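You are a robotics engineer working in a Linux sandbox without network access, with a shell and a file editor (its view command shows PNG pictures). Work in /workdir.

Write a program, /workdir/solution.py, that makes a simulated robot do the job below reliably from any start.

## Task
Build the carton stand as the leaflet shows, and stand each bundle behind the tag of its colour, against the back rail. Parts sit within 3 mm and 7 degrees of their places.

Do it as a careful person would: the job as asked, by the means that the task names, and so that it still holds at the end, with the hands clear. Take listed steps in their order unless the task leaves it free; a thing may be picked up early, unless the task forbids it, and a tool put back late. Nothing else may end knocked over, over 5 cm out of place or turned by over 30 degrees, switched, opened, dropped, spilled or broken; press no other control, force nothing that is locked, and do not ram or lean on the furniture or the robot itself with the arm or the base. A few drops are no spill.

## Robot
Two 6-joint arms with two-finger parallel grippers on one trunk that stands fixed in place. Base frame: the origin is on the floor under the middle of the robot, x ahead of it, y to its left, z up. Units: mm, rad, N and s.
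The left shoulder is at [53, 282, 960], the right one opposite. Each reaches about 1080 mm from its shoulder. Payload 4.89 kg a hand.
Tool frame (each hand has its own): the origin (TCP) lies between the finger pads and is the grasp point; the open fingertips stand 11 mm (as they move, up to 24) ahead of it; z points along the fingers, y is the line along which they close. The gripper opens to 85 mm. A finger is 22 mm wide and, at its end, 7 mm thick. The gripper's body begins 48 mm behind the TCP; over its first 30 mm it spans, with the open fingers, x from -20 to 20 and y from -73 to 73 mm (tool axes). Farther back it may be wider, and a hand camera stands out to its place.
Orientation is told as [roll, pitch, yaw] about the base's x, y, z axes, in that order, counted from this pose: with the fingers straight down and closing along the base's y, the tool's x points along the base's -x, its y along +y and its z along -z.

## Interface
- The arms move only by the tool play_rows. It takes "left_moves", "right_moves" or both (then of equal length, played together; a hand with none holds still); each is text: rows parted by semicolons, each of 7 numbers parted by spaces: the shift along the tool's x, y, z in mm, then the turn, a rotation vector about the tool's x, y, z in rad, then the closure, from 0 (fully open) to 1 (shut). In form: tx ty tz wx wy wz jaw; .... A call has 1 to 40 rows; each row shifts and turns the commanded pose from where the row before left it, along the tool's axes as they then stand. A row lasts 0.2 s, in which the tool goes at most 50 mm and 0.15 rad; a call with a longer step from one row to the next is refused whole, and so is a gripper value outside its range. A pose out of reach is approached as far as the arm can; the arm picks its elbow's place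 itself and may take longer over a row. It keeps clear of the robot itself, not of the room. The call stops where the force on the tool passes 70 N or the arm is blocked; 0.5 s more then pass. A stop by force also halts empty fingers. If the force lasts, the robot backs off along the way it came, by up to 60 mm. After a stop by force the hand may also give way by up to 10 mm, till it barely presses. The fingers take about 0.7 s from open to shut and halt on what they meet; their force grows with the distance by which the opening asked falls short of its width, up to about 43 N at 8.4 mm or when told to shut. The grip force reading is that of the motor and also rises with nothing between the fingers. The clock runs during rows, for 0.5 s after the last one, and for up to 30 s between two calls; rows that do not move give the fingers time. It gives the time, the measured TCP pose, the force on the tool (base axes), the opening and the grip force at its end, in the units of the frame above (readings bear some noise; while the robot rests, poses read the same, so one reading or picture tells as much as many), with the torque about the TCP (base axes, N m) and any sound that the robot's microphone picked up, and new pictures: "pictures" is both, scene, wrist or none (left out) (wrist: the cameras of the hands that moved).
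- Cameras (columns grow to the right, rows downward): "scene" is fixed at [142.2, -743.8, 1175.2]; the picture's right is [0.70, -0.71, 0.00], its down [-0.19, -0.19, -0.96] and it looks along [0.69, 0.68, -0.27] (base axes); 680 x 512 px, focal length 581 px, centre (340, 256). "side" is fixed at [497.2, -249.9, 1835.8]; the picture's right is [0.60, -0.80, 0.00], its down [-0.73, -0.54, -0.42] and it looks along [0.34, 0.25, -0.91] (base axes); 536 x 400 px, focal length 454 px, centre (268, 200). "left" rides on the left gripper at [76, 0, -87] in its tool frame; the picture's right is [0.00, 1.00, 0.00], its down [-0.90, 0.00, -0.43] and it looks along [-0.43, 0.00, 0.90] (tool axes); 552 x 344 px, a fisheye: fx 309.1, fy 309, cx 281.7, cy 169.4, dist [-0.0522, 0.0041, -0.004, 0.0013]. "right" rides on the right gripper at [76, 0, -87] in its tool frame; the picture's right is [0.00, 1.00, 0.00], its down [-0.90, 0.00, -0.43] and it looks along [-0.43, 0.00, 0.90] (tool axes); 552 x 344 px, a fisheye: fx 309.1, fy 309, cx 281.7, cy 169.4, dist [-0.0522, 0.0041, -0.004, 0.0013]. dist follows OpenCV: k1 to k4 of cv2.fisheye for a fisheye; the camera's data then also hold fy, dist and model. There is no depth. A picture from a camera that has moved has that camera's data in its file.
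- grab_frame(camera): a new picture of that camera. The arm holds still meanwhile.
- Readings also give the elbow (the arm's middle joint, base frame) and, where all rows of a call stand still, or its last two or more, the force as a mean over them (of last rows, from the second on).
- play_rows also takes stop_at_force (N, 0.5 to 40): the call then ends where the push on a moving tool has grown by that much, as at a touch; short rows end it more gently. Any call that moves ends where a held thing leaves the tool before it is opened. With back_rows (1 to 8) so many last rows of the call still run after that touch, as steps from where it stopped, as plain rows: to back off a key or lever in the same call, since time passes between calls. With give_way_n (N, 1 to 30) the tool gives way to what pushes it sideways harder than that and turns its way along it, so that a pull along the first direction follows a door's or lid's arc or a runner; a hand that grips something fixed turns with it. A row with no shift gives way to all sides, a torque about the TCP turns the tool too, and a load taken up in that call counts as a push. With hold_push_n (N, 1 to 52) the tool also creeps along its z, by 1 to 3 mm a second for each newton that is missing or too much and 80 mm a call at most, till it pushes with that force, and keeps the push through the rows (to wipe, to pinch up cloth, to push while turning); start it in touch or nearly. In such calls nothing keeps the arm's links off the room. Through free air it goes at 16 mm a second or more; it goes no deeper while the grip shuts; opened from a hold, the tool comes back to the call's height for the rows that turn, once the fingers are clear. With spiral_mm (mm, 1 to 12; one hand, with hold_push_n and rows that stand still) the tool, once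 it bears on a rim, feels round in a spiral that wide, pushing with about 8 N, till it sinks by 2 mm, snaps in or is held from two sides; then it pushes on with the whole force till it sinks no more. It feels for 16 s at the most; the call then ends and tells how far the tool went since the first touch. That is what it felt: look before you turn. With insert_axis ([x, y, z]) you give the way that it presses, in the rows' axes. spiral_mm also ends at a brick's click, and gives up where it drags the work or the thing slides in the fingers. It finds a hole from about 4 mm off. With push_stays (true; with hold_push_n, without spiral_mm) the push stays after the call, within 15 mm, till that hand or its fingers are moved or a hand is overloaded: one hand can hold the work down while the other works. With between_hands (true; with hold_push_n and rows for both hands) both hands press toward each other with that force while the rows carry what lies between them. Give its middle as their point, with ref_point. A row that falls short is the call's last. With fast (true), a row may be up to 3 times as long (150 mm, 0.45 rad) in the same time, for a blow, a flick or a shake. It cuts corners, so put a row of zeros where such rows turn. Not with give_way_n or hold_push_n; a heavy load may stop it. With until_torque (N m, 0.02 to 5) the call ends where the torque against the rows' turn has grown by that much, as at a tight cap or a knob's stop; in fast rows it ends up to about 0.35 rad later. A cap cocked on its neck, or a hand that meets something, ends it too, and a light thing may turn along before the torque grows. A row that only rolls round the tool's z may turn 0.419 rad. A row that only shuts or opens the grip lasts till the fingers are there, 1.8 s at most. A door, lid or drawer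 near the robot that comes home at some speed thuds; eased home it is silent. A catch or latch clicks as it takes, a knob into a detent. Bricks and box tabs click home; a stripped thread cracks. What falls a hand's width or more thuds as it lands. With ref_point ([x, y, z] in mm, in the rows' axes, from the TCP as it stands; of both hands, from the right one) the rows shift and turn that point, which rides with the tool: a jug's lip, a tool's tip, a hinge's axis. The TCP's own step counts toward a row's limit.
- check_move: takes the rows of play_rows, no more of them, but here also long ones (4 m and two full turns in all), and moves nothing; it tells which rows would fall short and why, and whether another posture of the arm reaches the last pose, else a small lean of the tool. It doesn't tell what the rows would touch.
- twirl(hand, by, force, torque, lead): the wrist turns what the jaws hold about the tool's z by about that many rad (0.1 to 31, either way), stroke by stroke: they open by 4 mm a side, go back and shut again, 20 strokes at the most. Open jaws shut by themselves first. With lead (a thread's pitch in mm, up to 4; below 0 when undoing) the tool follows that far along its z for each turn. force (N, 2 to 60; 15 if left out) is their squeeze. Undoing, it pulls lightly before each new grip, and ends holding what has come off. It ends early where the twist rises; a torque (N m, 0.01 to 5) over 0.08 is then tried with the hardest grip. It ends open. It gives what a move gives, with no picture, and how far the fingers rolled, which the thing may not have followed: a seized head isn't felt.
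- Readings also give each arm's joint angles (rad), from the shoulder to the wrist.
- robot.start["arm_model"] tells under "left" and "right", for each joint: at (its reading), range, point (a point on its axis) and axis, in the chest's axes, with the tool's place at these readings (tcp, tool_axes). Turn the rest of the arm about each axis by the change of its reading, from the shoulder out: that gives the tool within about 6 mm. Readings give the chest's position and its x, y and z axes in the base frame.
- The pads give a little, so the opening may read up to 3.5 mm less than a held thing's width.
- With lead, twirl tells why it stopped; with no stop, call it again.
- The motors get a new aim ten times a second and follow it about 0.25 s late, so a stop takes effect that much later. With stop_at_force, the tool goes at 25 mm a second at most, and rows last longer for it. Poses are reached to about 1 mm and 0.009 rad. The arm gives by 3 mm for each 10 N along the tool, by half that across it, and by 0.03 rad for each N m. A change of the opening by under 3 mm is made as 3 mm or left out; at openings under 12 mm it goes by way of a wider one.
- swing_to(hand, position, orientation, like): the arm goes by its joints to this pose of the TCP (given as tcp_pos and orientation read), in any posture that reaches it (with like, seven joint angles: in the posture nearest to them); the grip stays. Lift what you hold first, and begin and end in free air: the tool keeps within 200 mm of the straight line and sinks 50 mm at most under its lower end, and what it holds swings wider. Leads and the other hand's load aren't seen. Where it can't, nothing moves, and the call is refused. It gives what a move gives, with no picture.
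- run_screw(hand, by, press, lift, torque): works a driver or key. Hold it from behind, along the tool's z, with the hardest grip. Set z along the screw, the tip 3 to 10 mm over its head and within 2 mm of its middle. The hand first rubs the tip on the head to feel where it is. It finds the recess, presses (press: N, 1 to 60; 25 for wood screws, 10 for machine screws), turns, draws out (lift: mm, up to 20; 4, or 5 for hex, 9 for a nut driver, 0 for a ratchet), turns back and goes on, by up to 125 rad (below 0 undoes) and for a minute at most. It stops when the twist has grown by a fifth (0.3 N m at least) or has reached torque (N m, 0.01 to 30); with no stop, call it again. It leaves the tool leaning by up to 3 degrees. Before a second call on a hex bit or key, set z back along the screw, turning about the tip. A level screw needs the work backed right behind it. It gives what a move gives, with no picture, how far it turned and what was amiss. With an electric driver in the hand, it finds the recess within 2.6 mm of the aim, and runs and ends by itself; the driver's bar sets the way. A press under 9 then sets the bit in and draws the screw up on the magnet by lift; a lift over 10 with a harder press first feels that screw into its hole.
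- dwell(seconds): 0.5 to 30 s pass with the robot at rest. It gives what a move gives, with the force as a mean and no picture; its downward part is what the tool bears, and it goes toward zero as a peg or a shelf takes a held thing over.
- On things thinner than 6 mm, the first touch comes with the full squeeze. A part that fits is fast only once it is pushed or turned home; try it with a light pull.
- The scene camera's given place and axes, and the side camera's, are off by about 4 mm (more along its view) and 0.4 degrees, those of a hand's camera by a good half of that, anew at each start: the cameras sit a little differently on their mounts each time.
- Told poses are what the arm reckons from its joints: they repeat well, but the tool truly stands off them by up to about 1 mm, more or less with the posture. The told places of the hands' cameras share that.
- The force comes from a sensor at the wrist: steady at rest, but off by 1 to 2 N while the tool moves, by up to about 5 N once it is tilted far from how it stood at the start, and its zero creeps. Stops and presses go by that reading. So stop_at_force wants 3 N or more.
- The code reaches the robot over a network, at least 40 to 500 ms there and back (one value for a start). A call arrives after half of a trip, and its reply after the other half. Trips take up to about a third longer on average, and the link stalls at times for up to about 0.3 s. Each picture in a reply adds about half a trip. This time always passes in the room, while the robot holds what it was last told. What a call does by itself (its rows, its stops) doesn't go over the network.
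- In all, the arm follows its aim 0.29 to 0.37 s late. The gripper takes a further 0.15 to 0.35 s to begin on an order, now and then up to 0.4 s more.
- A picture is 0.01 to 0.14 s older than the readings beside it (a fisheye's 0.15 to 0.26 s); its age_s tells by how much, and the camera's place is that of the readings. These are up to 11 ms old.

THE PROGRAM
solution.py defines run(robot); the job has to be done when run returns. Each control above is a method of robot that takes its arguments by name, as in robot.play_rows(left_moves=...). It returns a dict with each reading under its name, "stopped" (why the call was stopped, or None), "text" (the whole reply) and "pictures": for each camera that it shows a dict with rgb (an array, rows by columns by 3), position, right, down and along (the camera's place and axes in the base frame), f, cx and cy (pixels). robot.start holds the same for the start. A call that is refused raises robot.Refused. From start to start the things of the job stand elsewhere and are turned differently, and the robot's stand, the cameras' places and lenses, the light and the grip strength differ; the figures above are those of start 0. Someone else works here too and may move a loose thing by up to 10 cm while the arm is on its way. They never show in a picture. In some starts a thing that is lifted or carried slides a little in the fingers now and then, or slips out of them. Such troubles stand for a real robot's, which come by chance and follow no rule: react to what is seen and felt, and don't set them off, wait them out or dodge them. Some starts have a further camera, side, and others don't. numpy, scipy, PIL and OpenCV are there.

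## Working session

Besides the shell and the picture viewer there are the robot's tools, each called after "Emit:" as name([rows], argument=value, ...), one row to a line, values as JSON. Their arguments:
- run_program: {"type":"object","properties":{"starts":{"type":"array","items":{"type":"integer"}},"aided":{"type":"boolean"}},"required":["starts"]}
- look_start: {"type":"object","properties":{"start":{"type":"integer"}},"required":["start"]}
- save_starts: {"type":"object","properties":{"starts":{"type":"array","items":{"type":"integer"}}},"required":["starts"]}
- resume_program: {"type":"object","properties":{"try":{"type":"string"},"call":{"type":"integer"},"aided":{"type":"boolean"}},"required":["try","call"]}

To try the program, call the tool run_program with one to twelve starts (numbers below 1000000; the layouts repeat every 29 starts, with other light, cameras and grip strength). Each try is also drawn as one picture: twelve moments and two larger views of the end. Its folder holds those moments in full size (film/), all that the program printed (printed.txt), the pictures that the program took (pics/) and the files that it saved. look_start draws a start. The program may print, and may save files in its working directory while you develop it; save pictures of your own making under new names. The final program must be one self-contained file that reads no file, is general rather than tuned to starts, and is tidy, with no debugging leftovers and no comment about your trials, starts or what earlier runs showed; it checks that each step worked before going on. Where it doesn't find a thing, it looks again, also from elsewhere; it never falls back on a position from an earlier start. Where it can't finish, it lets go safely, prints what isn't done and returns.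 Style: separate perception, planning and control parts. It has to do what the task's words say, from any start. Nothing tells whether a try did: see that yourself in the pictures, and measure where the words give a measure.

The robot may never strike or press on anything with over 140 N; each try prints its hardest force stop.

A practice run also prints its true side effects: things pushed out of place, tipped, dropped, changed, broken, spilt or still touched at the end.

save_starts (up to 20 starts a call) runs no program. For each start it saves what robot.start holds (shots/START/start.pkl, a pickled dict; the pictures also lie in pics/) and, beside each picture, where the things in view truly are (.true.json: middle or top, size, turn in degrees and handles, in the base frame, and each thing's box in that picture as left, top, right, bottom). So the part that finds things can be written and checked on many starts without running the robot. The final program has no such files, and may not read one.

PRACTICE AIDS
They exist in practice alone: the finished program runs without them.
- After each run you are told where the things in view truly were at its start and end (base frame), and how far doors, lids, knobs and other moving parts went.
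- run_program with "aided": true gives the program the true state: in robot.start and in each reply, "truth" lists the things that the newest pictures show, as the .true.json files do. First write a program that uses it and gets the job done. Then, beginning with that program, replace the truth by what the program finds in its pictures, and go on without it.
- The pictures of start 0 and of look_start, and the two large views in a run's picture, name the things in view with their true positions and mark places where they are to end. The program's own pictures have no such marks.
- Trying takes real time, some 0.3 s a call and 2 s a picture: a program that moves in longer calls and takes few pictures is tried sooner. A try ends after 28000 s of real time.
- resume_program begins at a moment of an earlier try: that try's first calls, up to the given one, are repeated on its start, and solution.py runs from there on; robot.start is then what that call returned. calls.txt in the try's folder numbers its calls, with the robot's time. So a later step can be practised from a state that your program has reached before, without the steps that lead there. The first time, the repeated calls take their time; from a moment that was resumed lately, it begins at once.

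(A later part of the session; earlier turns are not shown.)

Emit:
run_program(starts=[96,97,98,99,100,101,102,103,104,105,106,107])

```text
start 96: the program ran to its end; ended at 751 s after 336 calls; force stops 0; side effects: none; picture: runs/044_start96/film.png
truly, at the start (base frame, mm): stand base middle [811.0, -70.0, 778.0], turned -3.0 degrees; wire hoop middle [805.0, 290.0, 805.0], turned -90.0 degrees; wire hoop middle [805.0, 245.0, 805.0], turned -90.0 degrees; wire hoop middle [805.0, 200.0, 805.0], turned -90.0 degrees; wire hoop middle [805.0, 155.0, 805.0], turned -90.0 degrees; wire hoop middle [805.0, 110.0, 805.0], turned -90.0 degrees; back rail middle [620.0, -70.0, 772.0], turned -90.0 degrees; green size tag middle [675.0, 167.0, 787.0], turned -90.0 degrees; green-banded bundle middle [775.0, -311.0, 808.0], turned -90.0 degrees; blue size tag middle [675.0, 295.0, 787.0], turned -90.0 degrees; blue-banded bundle middle [775.0, -443.0, 813.0], turned -90.0 degrees; orange size tag middle [675.0, 103.0, 787.0], turned -90.0 degrees; orange-banded bundle middle [775.0, -245.0, 819.0], turned -90.0 degrees; red size tag middle [675.0, 231.0, 787.0], turned -90.0 degrees; red-banded bundle middle [775.0, -377.0, 826.0], turned -90.0 degrees; tag holder middle [675.0, 199.0, 767.0], turned -90.0 degrees
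truly, at the end (base frame, mm): stand base middle [811.0, -70.0, 778.0], turned -3.0 degrees; wire hoop middle [707.0, -40.0, 803.0], turned 177.0 degrees; wire hoop middle [758.0, -42.0, 803.0], turned 177.0 degrees; wire hoop middle [811.0, -45.0, 803.0], turned 177.0 degrees; wire hoop middle [865.0, -49.0, 803.0], turned -3.0 degrees; wire hoop middle [917.0, -51.0, 803.0], turned -3.0 degrees; back rail middle [818.0, 42.0, 794.0], turned -3.0 degrees; green size tag middle [727.0, -172.0, 785.0], turned -3.0 degrees; green-banded bundle middle [735.0, -25.0, 830.0], turned -3.0 degrees; blue size tag middle [779.0, -175.0, 785.0], turned 177.0 degrees; blue-banded bundle middle [786.0, -38.0, 835.0], turned -3.0 degrees; orange size tag middle [831.0, -177.0, 785.0], turned -3.0 degrees; orange-banded bundle middle [838.0, -51.0, 841.0], turned -3.0 degrees; red size tag middle [883.0, -180.0, 785.0], turned 176.0 degrees; red-banded bundle middle [889.0, -65.0, 848.0], turned -3.0 degrees; tag holder middle [675.0, 199.0, 767.0], turned -90.0 degrees
The stand is built, and each bundle stands behind its tag against the back rail.

start 97: the program ran to its end; ended at 682 s after 315 calls; force stops 0; side effects: none; picture: runs/044_start97/film.png
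truly, at the start (base frame, mm): stand base middle [835.0, -20.0, 778.0], turned -90.0 degrees; wire hoop middle [855.0, 340.0, 805.0], turned -90.0 degrees; wire hoop middle [855.0, 295.0, 805.0], turned -90.0 degrees; wire hoop middle [855.0, 250.0, 805.0], turned -90.0 degrees; wire hoop middle [855.0, 205.0, 805.0], turned -90.0 degrees; wire hoop middle [855.0, 160.0, 805.0], turned -90.0 degrees; back rail middle [670.0, -20.0, 772.0], turned -90.0 degrees; green size tag middle [725.0, 217.0, 787.0], turned -90.0 degrees; green-banded bundle middle [825.0, -261.0, 808.0], turned -90.0 degrees; blue size tag middle [725.0, 345.0, 787.0], turned -90.0 degrees; blue-banded bundle middle [825.0, -393.0, 813.0], turned -90.0 degrees; orange size tag middle [725.0, 153.0, 787.0], turned -90.0 degrees; orange-banded bundle middle [825.0, -195.0, 819.0], turned -90.0 degrees; red size tag middle [725.0, 281.0, 787.0], turned -90.0 degrees; red-banded bundle middle [825.0, -327.0, 826.0], turned -90.0 degrees; tag holder middle [725.0, 249.0, 767.0], turned -90.0 degrees
truly, at the end (base frame, mm): stand base middle [835.0, -20.0, 778.0], turned -90.0 degrees; wire hoop middle [861.0, 86.0, 803.0], turned -90.0 degrees; wire hoop middle [861.0, 30.0, 803.0], turned -90.0 degrees; wire hoop middle [861.0, -20.0, 803.0], turned -90.0 degrees; wire hoop middle [860.0, -72.0, 803.0], turned -90.0 degrees; wire hoop middle [860.0, -124.0, 803.0], turned -90.0 degrees; back rail middle [948.0, -19.0, 794.0], turned -90.0 degrees; green size tag middle [729.0, 57.0, 785.0], turned -90.0 degrees; green-banded bundle middle [876.0, 59.0, 830.0], turned -90.0 degrees; blue size tag middle [729.0, 5.0, 785.0], turned -90.0 degrees; blue-banded bundle middle [866.0, 5.0,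 835.0], turned -90.0 degrees; orange size tag middle [729.0, -47.0, 785.0], turned -90.0 degrees; orange-banded bundle middle [856.0, -46.0, 841.0], turned -90.0 degrees; red size tag middle [730.0, -98.0, 785.0], turned -90.0 degrees; red-banded bundle middle [846.0, -99.0, 848.0], turned -90.0 degrees; tag holder middle [725.0, 249.0, 767.0], turned -90.0 degrees
truly, parts that move: flat cup carton second long base flap turns from 90 (shut) to 0 (open) degrees: 0 at the start, 0 to 0 on the way, 0 at the end
Looking again: the blue bundle slipped out of the right hand.
The stand is built, and each bundle stands behind its tag against the back rail.

start 98: the program ran to its end; ended at 649 s after 291 calls; force stops 0; side effects: none; picture: runs/044_start98/film.png
truly, at the start (base frame, mm): stand base middle [885.0, -120.0, 778.0], turned -90.0 degrees; wire hoop middle [905.0, 240.0, 805.0], turned -90.0 degrees; wire hoop middle [905.0, 195.0, 805.0], turned -90.0 degrees; wire hoop middle [905.0, 150.0, 805.0], turned -90.0 degrees; wire hoop middle [905.0, 105.0, 805.0], turned -90.0 degrees; wire hoop middle [905.0, 60.0, 805.0], turned -90.0 degrees; back rail middle [720.0, -120.0, 772.0], turned -90.0 degrees; green size tag middle [775.0, 117.0, 787.0], turned -90.0 degrees; green-banded bundle middle [875.0, -361.0, 808.0], turned -90.0 degrees; blue size tag middle [775.0, 245.0, 787.0], turned -90.0 degrees; blue-banded bundle middle [875.0, -493.0, 813.0], turned -90.0 degrees; orange size tag middle [775.0, 53.0, 787.0], turned -90.0 degrees; orange-banded bundle middle [875.0, -295.0, 819.0], turned -90.0 degrees; red size tag middle [775.0, 181.0, 787.0], turned -90.0 degrees; red-banded bundle middle [875.0, -427.0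, 826.0], turned -90.0 degrees; tag holder middle [775.0, 149.0, 767.0], turned -90.0 degrees
truly, at the end (base frame, mm): stand base middle [885.0, -120.0, 778.0], turned -90.0 degrees; wire hoop middle [911.0, -16.0, 803.0], turned -90.0 degrees; wire hoop middle [910.0, -68.0, 803.0], turned -90.0 degrees; wire hoop middle [910.0, -120.0, 803.0], turned -90.0 degrees; wire hoop middle [911.0, -172.0, 803.0], turned -90.0 degrees; wire hoop middle [910.0, -224.0, 803.0], turned -90.0 degrees; back rail middle [998.0, -121.0, 794.0], turned -90.0 degrees; green size tag middle [780.0, -42.0, 785.0], turned -90.0 degrees; green-banded bundle middle [926.0, -42.0, 830.0], turned -90.0 degrees; blue size tag middle [779.0, -95.0, 785.0], turned -90.0 degrees; blue-banded bundle middle [916.0, -94.0, 835.0], turned -90.0 degrees; orange size tag middle [779.0, -146.0, 785.0], turned -90.0 degrees; orange-banded bundle middle [906.0, -146.0, 841.0], turned -90.0 degrees; red size tag middle [780.0, -198.0, 785.0], turned -90.0 degrees; red-banded bundle middle [896.0, -197.0, 848.0], turned -90.0 degrees
The stand is built, and each bundle stands behind its tag against the back rail.

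start 99: the program ran to its end; ended at 700 s after 296 calls; force stops 0; side effects: none; picture: runs/044_start99/film.png
truly, at the start (base frame, mm): stand base middle [853.0, -138.0, 778.0], turned -88.0 degrees; wire hoop middle [860.0, 223.0, 805.0], turned -88.0 degrees; wire hoop middle [862.0, 178.0, 805.0], turned -88.0 degrees; wire hoop middle [864.0, 133.0, 805.0], turned -88.0 degrees; wire hoop middle [865.0, 88.0, 805.0], turned -88.0 degrees; wire hoop middle [867.0, 43.0, 805.0], turned -88.0 degrees; back rail middle [688.0, -143.0, 772.0], turned -88.0 degrees; green size tag middle [735.0, 95.0, 787.0], turned -88.0 degrees; green-banded bundle middle [851.0, -379.0, 808.0], turned -88.0 degrees; blue size tag middle [730.0, 223.0, 787.0], turned -88.0 degrees; blue-banded bundle middle [855.0, -511.0, 813.0], turned -88.0 degrees; orange size tag middle [737.0, 31.0, 787.0], turned -88.0 degrees; orange-banded bundle middle [849.0, -313.0, 819.0], turned -88.0 degrees; red size tag middle [733.0, 159.0, 787.0], turned -88.0 degrees; red-banded bundle middle [853.0, -445.0, 826.0], turned -88.0 degrees; tag holder middle [734.0, 127.0, 767.0], turned -88.0 degrees
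truly, at the end (base frame, mm): stand base middle [853.0, -138.0, 778.0], turned -88.0 degrees; wire hoop middle [874.0, -33.0, 803.0], turned -88.0 degrees; wire hoop middle [875.0, -85.0, 803.0], turned -88.0 degrees; wire hoop middle [878.0, -137.0, 803.0], turned -88.0 degrees; wire hoop middle [880.0, -189.0, 803.0], turned -88.0 degrees; wire hoop middle [882.0, -241.0, 803.0], turned -88.0 degrees; back rail middle [965.0, -135.0, 794.0], turned -88.0 degrees; green size tag middle [744.0, -64.0, 785.0], turned -88.0 degrees; green-banded bundle middle [851.0, -379.0, 808.0], turned -88.0 degrees; blue size tag middle [746.0, -115.0, 785.0], turned -88.0 degrees; blue-banded bundle middle [855.0, -511.0, 813.0], turned -88.0 degrees; orange size tag middle [748.0, -168.0, 785.0], turned -88.0 degrees; orange-banded bundle middle [849.0, -313.0, 819.0], turned -88.0 degrees; red size tag middle [778.0, 69.0, 771.0], turned 55.0 degrees; red-banded bundle middle [853.0, -445.0, 826.0], turned -88.0 degrees
Looking again: the red tag slipped out of the right hand.
Looking again: no hand gets the red tag to its place.
Looking again: no hand gets the red tag to its place.
Looking again: no hand gets the red tag to its place.
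Looking again: no hand gets the red tag to its place.
Looking again: no hand gets the red tag to its place.
Looking again: no hand gets the red tag to its place.
Looking again: no hand gets the red tag to its place.
Not done: red tag, green bundle, blue bundle, orange bundle, red bundle.

start 100: the program ran to its end; ended at 836 s after 295 calls; force stops 0; side effects: none; picture: runs/044_start100/film.png
truly, at the start (base frame, mm): stand base middle [870.0, 17.0, 778.0], turned 1.0 degrees; wire hoop middle [855.0, 390.0, 805.0], turned -90.0 degrees; wire hoop middle [855.0, 345.0, 805.0], turned -90.0 degrees; wire hoop middle [855.0, 300.0, 805.0], turned -90.0 degrees; wire hoop middle [855.0, 255.0, 805.0], turned -90.0 degrees; wire hoop middle [855.0, 210.0, 805.0], turned -90.0 degrees; back rail middle [670.0, 30.0, 772.0], turned -90.0 degrees; green size tag middle [725.0, 267.0, 787.0], turned -90.0 degrees; green-banded bundle middle [825.0, -211.0, 808.0], turned -90.0 degrees; blue size tag middle [725.0, 395.0, 787.0], turned -90.0 degrees; blue-banded bundle middle [825.0, -343.0, 813.0], turned -90.0 degrees; orange size tag middle [725.0, 203.0, 787.0], turned -90.0 degrees; orange-banded bundle middle [825.0, -145.0, 819.0], turned -90.0 degrees; red size tag middle [725.0, 331.0, 787.0], turned -90.0 degrees; red-banded bundle middle [825.0, -277.0, 826.0], turned -90.0 degrees; tag holder middle [725.0, 299.0, 767.0], turned -90.0 degrees
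truly, at the end (base frame, mm): stand base middle [870.0, 17.0, 778.0], turned 1.0 degrees; wire hoop middle [766.0, 39.0, 803.0], turned -179.0 degrees; wire hoop middle [819.0, 41.0, 803.0], turned -179.0 degrees; wire hoop middle [870.0, 42.0, 803.0], turned -179.0 degrees; wire hoop middle [973.0, 44.0, 803.0], turned -179.0 degrees; wire hoop middle [923.0, 43.0, 803.0], turned -179.0 degrees; back rail middle [869.0, 130.0, 794.0], turned 1.0 degrees; green size tag middle [794.0, -90.0, 785.0], turned -179.0 degrees; green-banded bundle middle [791.0, 56.0, 830.0], turned 1.0 degrees; blue size tag middle [847.0, -89.0, 785.0], turned -179.0 degrees; blue-banded bundle middle [843.0, 48.0, 835.0], turned 1.0 degrees; orange size tag middle [899.0, -89.0, 785.0], turned 1.0 degrees; orange-banded bundle middle [896.0, 38.0, 841.0], turned -179.0 degrees; red size tag middle [950.0, -88.0, 785.0], turned -179.0 degrees; red-banded bundle middle [947.0, 29.0, 848.0], turned -179.0 degrees; tag holder middle [725.0, 299.0, 767.0], turned -90.0 degrees
The stand is built, and each bundle stands behind its tag against the back rail.

start 101: the program ran to its end; ended at 618 s after 287 calls; force stops 0; side effects: none; picture: runs/044_start101/film.png
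truly, at the start (base frame, mm): stand base middle [840.0, -27.0, 778.0], turned -90.0 degrees; wire hoop middle [859.0, 333.0, 805.0], turned -90.0 degrees; wire hoop middle [859.0, 288.0, 805.0], turned -90.0 degrees; wire hoop middle [859.0, 243.0, 805.0], turned -90.0 degrees; wire hoop middle [859.0, 198.0, 805.0], turned -90.0 degrees; wire hoop middle [860.0, 153.0, 805.0], turned -90.0 degrees; back rail middle [675.0, -28.0, 772.0], turned -90.0 degrees; green size tag middle [729.0, 209.0, 787.0], turned -90.0 degrees; green-banded bundle middle [831.0, -268.0, 808.0], turned -90.0 degrees; blue size tag middle [729.0, 337.0, 787.0], turned -90.0 degrees; blue-banded bundle middle [823.0, -399.0, 813.0], turned -91.0 degrees; orange size tag middle [730.0, 145.0, 787.0], turned -90.0 degrees; orange-banded bundle middle [831.0, -202.0, 819.0], turned -90.0 degrees; red size tag middle [729.0, 273.0, 787.0], turned -90.0 degrees; red-banded bundle middle [832.0, -334.0, 826.0], turned -90.0 degrees; tag holder middle [729.0, 241.0, 767.0], turned -90.0 degrees
truly, at the end (base frame, mm): stand base middle [840.0, -27.0, 778.0], turned -90.0 degrees; wire hoop middle [866.0, 79.0, 803.0], turned -90.0 degrees; wire hoop middle [866.0, 25.0, 803.0], turned -90.0 degrees; wire hoop middle [866.0, -26.0, 803.0], turned -90.0 degrees; wire hoop middle [865.0, -80.0, 803.0], turned -90.0 degrees; wire hoop middle [865.0, -131.0, 803.0], turned -90.0 degrees; back rail middle [953.0, -27.0, 794.0], turned -90.0 degrees; green size tag middle [734.0, 50.0, 785.0], turned -90.0 degrees; green-banded bundle middle [881.0, 52.0, 830.0], turned -90.0 degrees; blue size tag middle [734.0, -2.0, 785.0], turned -90.0 degrees; blue-banded bundle middle [871.0, -1.0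, 835.0], turned -90.0 degrees; orange size tag middle [735.0, -54.0, 785.0], turned -90.0 degrees; orange-banded bundle middle [862.0, -53.0, 841.0], turned -90.0 degrees; red size tag middle [735.0, -106.0, 785.0], turned -90.0 degrees; red-banded bundle middle [852.0, -106.0, 848.0], turned -90.0 degrees; tag holder middle [729.0, 241.0, 767.0], turned -90.0 degrees
The stand is built, and each bundle stands behind its tag against the back rail.

start 102: the program ran to its end; ended at 740 s after 286 calls; force stops 0; side effects: none; picture: runs/044_start102/film.png
truly, at the start (base frame, mm): stand base middle [847.0, -27.0, 778.0], turned -90.0 degrees; wire hoop middle [868.0, 333.0, 805.0], turned -90.0 degrees; wire hoop middle [867.0, 288.0, 805.0], turned -90.0 degrees; wire hoop middle [867.0, 243.0, 805.0], turned -90.0 degrees; wire hoop middle [867.0, 198.0, 805.0], turned -90.0 degrees; wire hoop middle [867.0, 153.0, 805.0], turned -90.0 degrees; back rail middle [682.0, -27.0, 772.0], turned -90.0 degrees; green size tag middle [737.0, 210.0, 787.0], turned -90.0 degrees; green-banded bundle middle [836.0, -268.0, 808.0], turned -90.0 degrees; blue size tag middle [738.0, 338.0, 787.0], turned -90.0 degrees; blue-banded bundle middle [836.0, -400.0, 813.0], turned -90.0 degrees; orange size tag middle [737.0, 146.0, 787.0], turned -90.0 degrees; orange-banded bundle middle [837.0, -202.0, 819.0], turned -90.0 degrees; red size tag middle [737.0, 274.0, 787.0], turned -90.0 degrees; red-banded bundle middle [836.0, -334.0, 826.0], turned -90.0 degrees; tag holder middle [737.0, 242.0, 767.0], turned -90.0 degrees
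truly, at the end (base frame, mm): stand base middle [847.0, -27.0, 778.0], turned -90.0 degrees; wire hoop middle [872.0, 77.0, 803.0], turned -90.0 degrees; wire hoop middle [873.0, 23.0, 803.0], turned -90.0 degrees; wire hoop middle [873.0, -27.0, 803.0], turned -90.0 degrees; wire hoop middle [872.0, -81.0, 803.0], turned -90.0 degrees; wire hoop middle [872.0, -133.0, 803.0], turned -90.0 degrees; back rail middle [960.0, -27.0, 794.0], turned -90.0 degrees; green size tag middle [742.0, 52.0, 785.0], turned -90.0 degrees; green-banded bundle middle [888.0, 51.0, 830.0], turned -90.0 degrees; blue size tag middle [742.0, -1.0, 785.0], turned -90.0 degrees; blue-banded bundle middle [878.0, -1.0, 835.0], turned -90.0 degrees; orange size tag middle [741.0, -53.0, 785.0], turned -90.0 degrees; orange-banded bundle middle [867.0, -53.0, 841.0], turned -90.0 degrees; red size tag middle [741.0, -105.0, 785.0], turned -90.0 degrees; red-banded bundle middle [858.0, -106.0, 848.0], turned -90.0 degrees; tag holder middle [738.0, 242.0, 767.0], turned -90.0 degrees
The stand is built, and each bundle stands behind its tag against the back rail.

start 103: the program ran to its end; ended at 671 s after 293 calls; force stops 0; side effects: none; picture: runs/044_start103/film.png
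truly, at the start (base frame, mm): stand base middle [850.0, -180.0, 778.0], turned -89.0 degrees; wire hoop middle [864.0, 180.0, 805.0], turned -89.0 degrees; wire hoop middle [865.0, 135.0, 805.0], turned -89.0 degrees; wire hoop middle [865.0, 90.0, 805.0], turned -89.0 degrees; wire hoop middle [866.0, 45.0, 805.0], turned -89.0 degrees; wire hoop middle [867.0, 0.0, 805.0], turned -89.0 degrees; back rail middle [685.0, -183.0, 772.0], turned -89.0 degrees; green size tag middle [736.0, 55.0, 787.0], turned -89.0 degrees; green-banded bundle middle [844.0, -421.0, 808.0], turned -89.0 degrees; blue size tag middle [734.0, 183.0, 787.0], turned -89.0 degrees; blue-banded bundle middle [846.0, -553.0, 813.0], turned -89.0 degrees; orange size tag middle [737.0, -9.0, 787.0], turned -89.0 degrees; orange-banded bundle middle [843.0, -355.0, 819.0], turned -89.0 degrees; red size tag middle [735.0, 119.0, 787.0], turned -89.0 degrees; red-banded bundle middle [845.0, -487.0, 826.0], turned -89.0 degrees; tag holder middle [735.0, 87.0, 767.0], turned -89.0 degrees
truly, at the end (base frame, mm): stand base middle [850.0, -180.0, 778.0], turned -89.0 degrees; wire hoop middle [873.0, -76.0, 803.0], turned -89.0 degrees; wire hoop middle [875.0, -128.0, 803.0], turned -89.0 degrees; wire hoop middle [876.0, -179.0, 803.0], turned -89.0 degrees; wire hoop middle [877.0, -232.0, 803.0], turned -89.0 degrees; wire hoop middle [877.0, -284.0, 803.0], turned -89.0 degrees; back rail middle [963.0, -179.0, 794.0], turned -89.0 degrees; green size tag middle [743.0, -104.0, 785.0], turned -89.0 degrees; green-banded bundle middle [889.0, -102.0, 830.0], turned -89.0 degrees; blue size tag middle [744.0, -156.0, 785.0], turned -89.0 degrees; blue-banded bundle middle [881.0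, -154.0, 835.0], turned -89.0 degrees; orange size tag middle [745.0, -208.0, 785.0], turned -89.0 degrees; orange-banded bundle middle [871.0, -207.0, 841.0], turned -89.0 degrees; red size tag middle [746.0, -259.0, 785.0], turned -89.0 degrees; red-banded bundle middle [862.0, -259.0, 848.0], turned -89.0 degrees
The stand is built, and each bundle stands behind its tag against the back rail.

start 104: the program ran to its end; ended at 1496 s after 607 calls; force stops 0; side effects: none; picture: runs/044_start104/film.png
truly, at the start (base frame, mm): stand base middle [885.0, -20.0, 778.0], turned -90.0 degrees; wire hoop middle [905.0, 340.0, 805.0], turned -90.0 degrees; wire hoop middle [905.0, 295.0, 805.0], turned -90.0 degrees; wire hoop middle [905.0, 250.0, 805.0], turned -90.0 degrees; wire hoop middle [905.0, 205.0, 805.0], turned -90.0 degrees; wire hoop middle [905.0, 160.0, 805.0], turned -90.0 degrees; back rail middle [720.0, -20.0, 772.0], turned -90.0 degrees; green size tag middle [775.0, 217.0, 787.0], turned -90.0 degrees; green-banded bundle middle [875.0, -261.0, 808.0], turned -90.0 degrees; blue size tag middle [775.0, 345.0, 787.0], turned -90.0 degrees; blue-banded bundle middle [875.0, -393.0, 813.0], turned -90.0 degrees; orange size tag middle [775.0, 153.0, 787.0], turned -90.0 degrees; orange-banded bundle middle [875.0, -195.0, 819.0], turned -90.0 degrees; red size tag middle [775.0, 281.0, 787.0], turned -90.0 degrees; red-banded bundle middle [875.0, -327.0, 826.0], turned -90.0 degrees; tag holder middle [775.0, 249.0, 767.0], turned -90.0 degrees
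truly, at the end (base frame, mm): stand base middle [885.0, -20.0, 778.0], turned -90.0 degrees; wire hoop middle [911.0, 84.0, 803.0], turned -90.0 degrees; wire hoop middle [910.0, 31.0, 803.0], turned -90.0 degrees; wire hoop middle [910.0, -18.0, 803.0], turned -90.0 degrees; wire hoop middle [910.0, -72.0, 803.0], turned -90.0 degrees; wire hoop middle [910.0, -124.0, 803.0], turned -90.0 degrees; back rail middle [998.0, -20.0, 794.0], turned -90.0 degrees; green size tag middle [780.0, 58.0, 785.0], turned -90.0 degrees; green-banded bundle middle [926.0, 58.0, 830.0], turned -90.0 degrees; blue size tag middle [779.0, 5.0, 785.0], turned -90.0 degrees; blue-banded bundle middle [916.0, 5.0, 835.0], turned -90.0 degrees; orange size tag middle [780.0, -47.0, 785.0], turned -90.0 degrees; orange-banded bundle middle [906.0, -46.0, 841.0], turned -90.0 degrees; red size tag middle [779.0, -98.0, 785.0], turned -90.0 degrees; red-banded bundle middle [896.0, -98.0, 848.0], turned -90.0 degrees
Looking again: the red tag slipped out of the left hand.
Looking again: no hand gets the red tag to its place.
Looking again: no hand gets the red tag to its place.
The stand is built, and each bundle stands behind its tag against the back rail.

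start 105: the program ran to its end; ended at 749 s after 291 calls; force stops 0; side effects: none; picture: runs/044_start105/film.png
truly, at the start (base frame, mm): stand base middle [842.0, -181.0, 778.0], turned -91.0 degrees; wire hoop middle [868.0, 178.0, 805.0], turned -91.0 degrees; wire hoop middle [867.0, 133.0, 805.0], turned -91.0 degrees; wire hoop middle [867.0, 88.0, 805.0], turned -91.0 degrees; wire hoop middle [866.0, 43.0, 805.0], turned -91.0 degrees; wire hoop middle [865.0, -2.0, 805.0], turned -91.0 degrees; back rail middle [677.0, -178.0, 772.0], turned -91.0 degrees; green size tag middle [736.0, 58.0, 787.0], turned -91.0 degrees; green-banded bundle middle [827.0, -422.0, 808.0], turned -91.0 degrees; blue size tag middle [738.0, 186.0, 787.0], turned -91.0 degrees; blue-banded bundle middle [825.0, -554.0, 813.0], turned -91.0 degrees; orange size tag middle [735.0, -6.0, 787.0], turned -91.0 degrees; orange-banded bundle middle [829.0, -356.0, 819.0], turned -91.0 degrees; red size tag middle [737.0, 122.0, 787.0], turned -91.0 degrees; red-banded bundle middle [826.0, -488.0, 826.0], turned -91.0 degrees; tag holder middle [737.0, 90.0, 767.0], turned -91.0 degrees
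truly, at the end (base frame, mm): stand base middle [842.0, -181.0, 778.0], turned -91.0 degrees; wire hoop middle [868.0, -76.0, 803.0], turned -91.0 degrees; wire hoop middle [868.0, -128.0, 803.0], turned -91.0 degrees; wire hoop middle [867.0, -182.0, 803.0], turned -91.0 degrees; wire hoop middle [866.0, -234.0, 803.0], turned -91.0 degrees; wire hoop middle [865.0, -284.0, 803.0], turned -91.0 degrees; back rail middle [954.0, -183.0, 794.0], turned -91.0 degrees; green size tag middle [738.0, -102.0, 785.0], turned -91.0 degrees; green-banded bundle middle [884.0, -104.0, 830.0], turned -91.0 degrees; blue size tag middle [736.0, -154.0, 785.0], turned -91.0 degrees; blue-banded bundle middle [873.0, -157.0, 835.0], turned -91.0 degrees; orange size tag middle [736.0, -205.0, 785.0], turned -91.0 degrees; orange-banded bundle middle [862.0, -206.0, 841.0], turned -91.0 degrees; red size tag middle [735.0, -258.0, 785.0], turned -91.0 degrees; red-banded bundle middle [851.0, -259.0, 848.0], turned -91.0 degrees
The stand is built, and each bundle stands behind its tag against the back rail.

start 106: the program ran to its end; ended at 749 s after 315 calls; force stops 0; side effects: none; picture: runs/044_start106/film.png
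truly, at the start (base frame, mm): stand base middle [835.0, -20.0, 778.0], turned -90.0 degrees; wire hoop middle [855.0, 340.0, 805.0], turned -90.0 degrees; wire hoop middle [855.0, 295.0, 805.0], turned -90.0 degrees; wire hoop middle [855.0, 250.0, 805.0], turned -90.0 degrees; wire hoop middle [855.0, 205.0, 805.0], turned -90.0 degrees; wire hoop middle [855.0, 160.0, 805.0], turned -90.0 degrees; back rail middle [670.0, -20.0, 772.0], turned -90.0 degrees; green size tag middle [725.0, 217.0, 787.0], turned -90.0 degrees; green-banded bundle middle [825.0, -261.0, 808.0], turned -90.0 degrees; blue size tag middle [725.0, 345.0, 787.0], turned -90.0 degrees; blue-banded bundle middle [818.0, -412.0, 813.0], turned -68.0 degrees; orange size tag middle [725.0, 153.0, 787.0], turned -90.0 degrees; orange-banded bundle middle [825.0, -195.0, 819.0], turned -90.0 degrees; red size tag middle [725.0, 281.0, 787.0], turned -90.0 degrees; red-banded bundle middle [825.0, -327.0, 826.0], turned -90.0 degrees; tag holder middle [725.0, 249.0, 767.0], turned -90.0 degrees
truly, at the end (base frame, mm): stand base middle [835.0, -20.0, 778.0], turned -90.0 degrees; wire hoop middle [860.0, 84.0, 803.0], turned -90.0 degrees; wire hoop middle [861.0, 30.0, 803.0], turned -90.0 degrees; wire hoop middle [860.0, -20.0, 803.0], turned -90.0 degrees; wire hoop middle [860.0, -72.0, 803.0], turned -90.0 degrees; wire hoop middle [859.0, -124.0, 803.0], turned -90.0 degrees; back rail middle [948.0, -21.0, 794.0], turned -90.0 degrees; green size tag middle [729.0, 57.0, 785.0], turned -90.0 degrees; green-banded bundle middle [876.0, 58.0, 830.0], turned -90.0 degrees; blue size tag middle [729.0, 5.0, 785.0], turned -90.0 degrees; blue-banded bundle middle [866.0, 6.0,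 835.0], turned -90.0 degrees; orange size tag middle [730.0, -46.0, 785.0], turned -90.0 degrees; orange-banded bundle middle [856.0, -46.0, 841.0], turned -90.0 degrees; red size tag middle [729.0, -98.0, 785.0], turned -90.0 degrees; red-banded bundle middle [846.0, -99.0, 848.0], turned -90.0 degrees; tag holder middle [725.0, 249.0, 767.0], turned -90.0 degrees
truly, parts that move: flat sock carton first long base flap turns from 90 (shut) to 0 (open) degrees: 0 at the start, 0 to 0 on the way, 0 at the end
Looking again: the back rail slipped out of the right hand.
The stand is built, and each bundle stands behind its tag against the back rail.

start 107: the program ran to its end; ended at 764 s after 297 calls; force stops 0; side effects: none; picture: runs/044_start107/film.png
truly, at the start (base frame, mm): stand base middle [785.0, -180.0, 778.0], turned -90.0 degrees; wire hoop middle [802.0, 180.0, 805.0], turned -90.0 degrees; wire hoop middle [803.0, 135.0, 805.0], turned -90.0 degrees; wire hoop middle [803.0, 90.0, 805.0], turned -90.0 degrees; wire hoop middle [803.0, 45.0, 805.0], turned -90.0 degrees; wire hoop middle [804.0, 0.0, 805.0], turned -90.0 degrees; back rail middle [620.0, -181.0, 772.0], turned -90.0 degrees; green size tag middle [673.0, 56.0, 787.0], turned -90.0 degrees; green-banded bundle middle [777.0, -421.0, 808.0], turned -90.0 degrees; blue size tag middle [672.0, 184.0, 787.0], turned -90.0 degrees; blue-banded bundle middle [778.0, -553.0, 813.0], turned -90.0 degrees; orange size tag middle [674.0, -8.0, 787.0], turned -90.0 degrees; orange-banded bundle middle [776.0, -355.0, 819.0], turned -90.0 degrees; red size tag middle [673.0, 120.0, 787.0], turned -90.0 degrees; red-banded bundle middle [777.0, -487.0, 826.0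], turned -90.0 degrees; tag holder middle [673.0, 88.0, 767.0], turned -90.0 degrees
truly, at the end (base frame, mm): stand base middle [785.0, -180.0, 778.0], turned -90.0 degrees; wire hoop middle [810.0, -76.0, 803.0], turned -90.0 degrees; wire hoop middle [809.0, -127.0, 803.0], turned -90.0 degrees; wire hoop middle [810.0, -180.0, 803.0], turned -90.0 degrees; wire hoop middle [810.0, -232.0, 803.0], turned -90.0 degrees; wire hoop middle [811.0, -284.0, 803.0], turned -90.0 degrees; back rail middle [898.0, -180.0, 794.0], turned -90.0 degrees; green size tag middle [678.0, -104.0, 785.0], turned -90.0 degrees; green-banded bundle middle [826.0, -102.0, 830.0], turned -90.0 degrees; blue size tag middle [679.0, -155.0, 785.0], turned -90.0 degrees; blue-banded bundle middle [816.0, -154.0, 835.0], turned -90.0 degrees; orange size tag middle [679.0, -208.0, 785.0], turned -90.0 degrees; orange-banded bundle middle [806.0, -206.0, 841.0], turned -90.0 degrees; red size tag middle [680.0, -259.0, 785.0], turned -89.0 degrees; red-banded bundle middle [797.0, -258.0, 848.0], turned -90.0 degrees
The stand is built, and each bundle stands behind its tag against the back rail.
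```

```bash
cd /workdir; ls; ls runs | tail -30; wc -l solution.py src/*.py; cat runs/044_start99/printed.txt | tail -30
```

```text
dev
old
pics
runs
shots
solution.py
src
start0
042_start79
042_start80
042_start81
042_start82
042_start83
042_start84
043_start71
043_start85
043_start86
043_start87
043_start88
043_start89
043_start90
043_start91
043_start92
043_start93
043_start94
043_start95
044_start100
044_start101
044_start102
044_start103
044_start104
044_start105
044_start106
044_start107
044_start96
044_start97
044_start98
044_start99
  2237 solution.py
   159 src/a_geometry.py
   185 src/b_kit.py
   172 src/c_robot.py
   673 src/d_perception.py
   573 src/e_planning.py
   108 src/f_control.py
   367 src/g_job.py
  4474 total
Looking again: the red tag slipped out of the right hand.
Looking again: no hand gets the red tag to its place.
Looking again: no hand gets the red tag to its place.
Looking again: no hand gets the red tag to its place.
Looking again: no hand gets the red tag to its place.
Looking again: no hand gets the red tag to its place.
Looking again: no hand gets the red tag to its place.
Looking again: no hand gets the red tag to its place.
Not done: red tag, green bundle, blue bundle, orange bundle, red bundle.
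```

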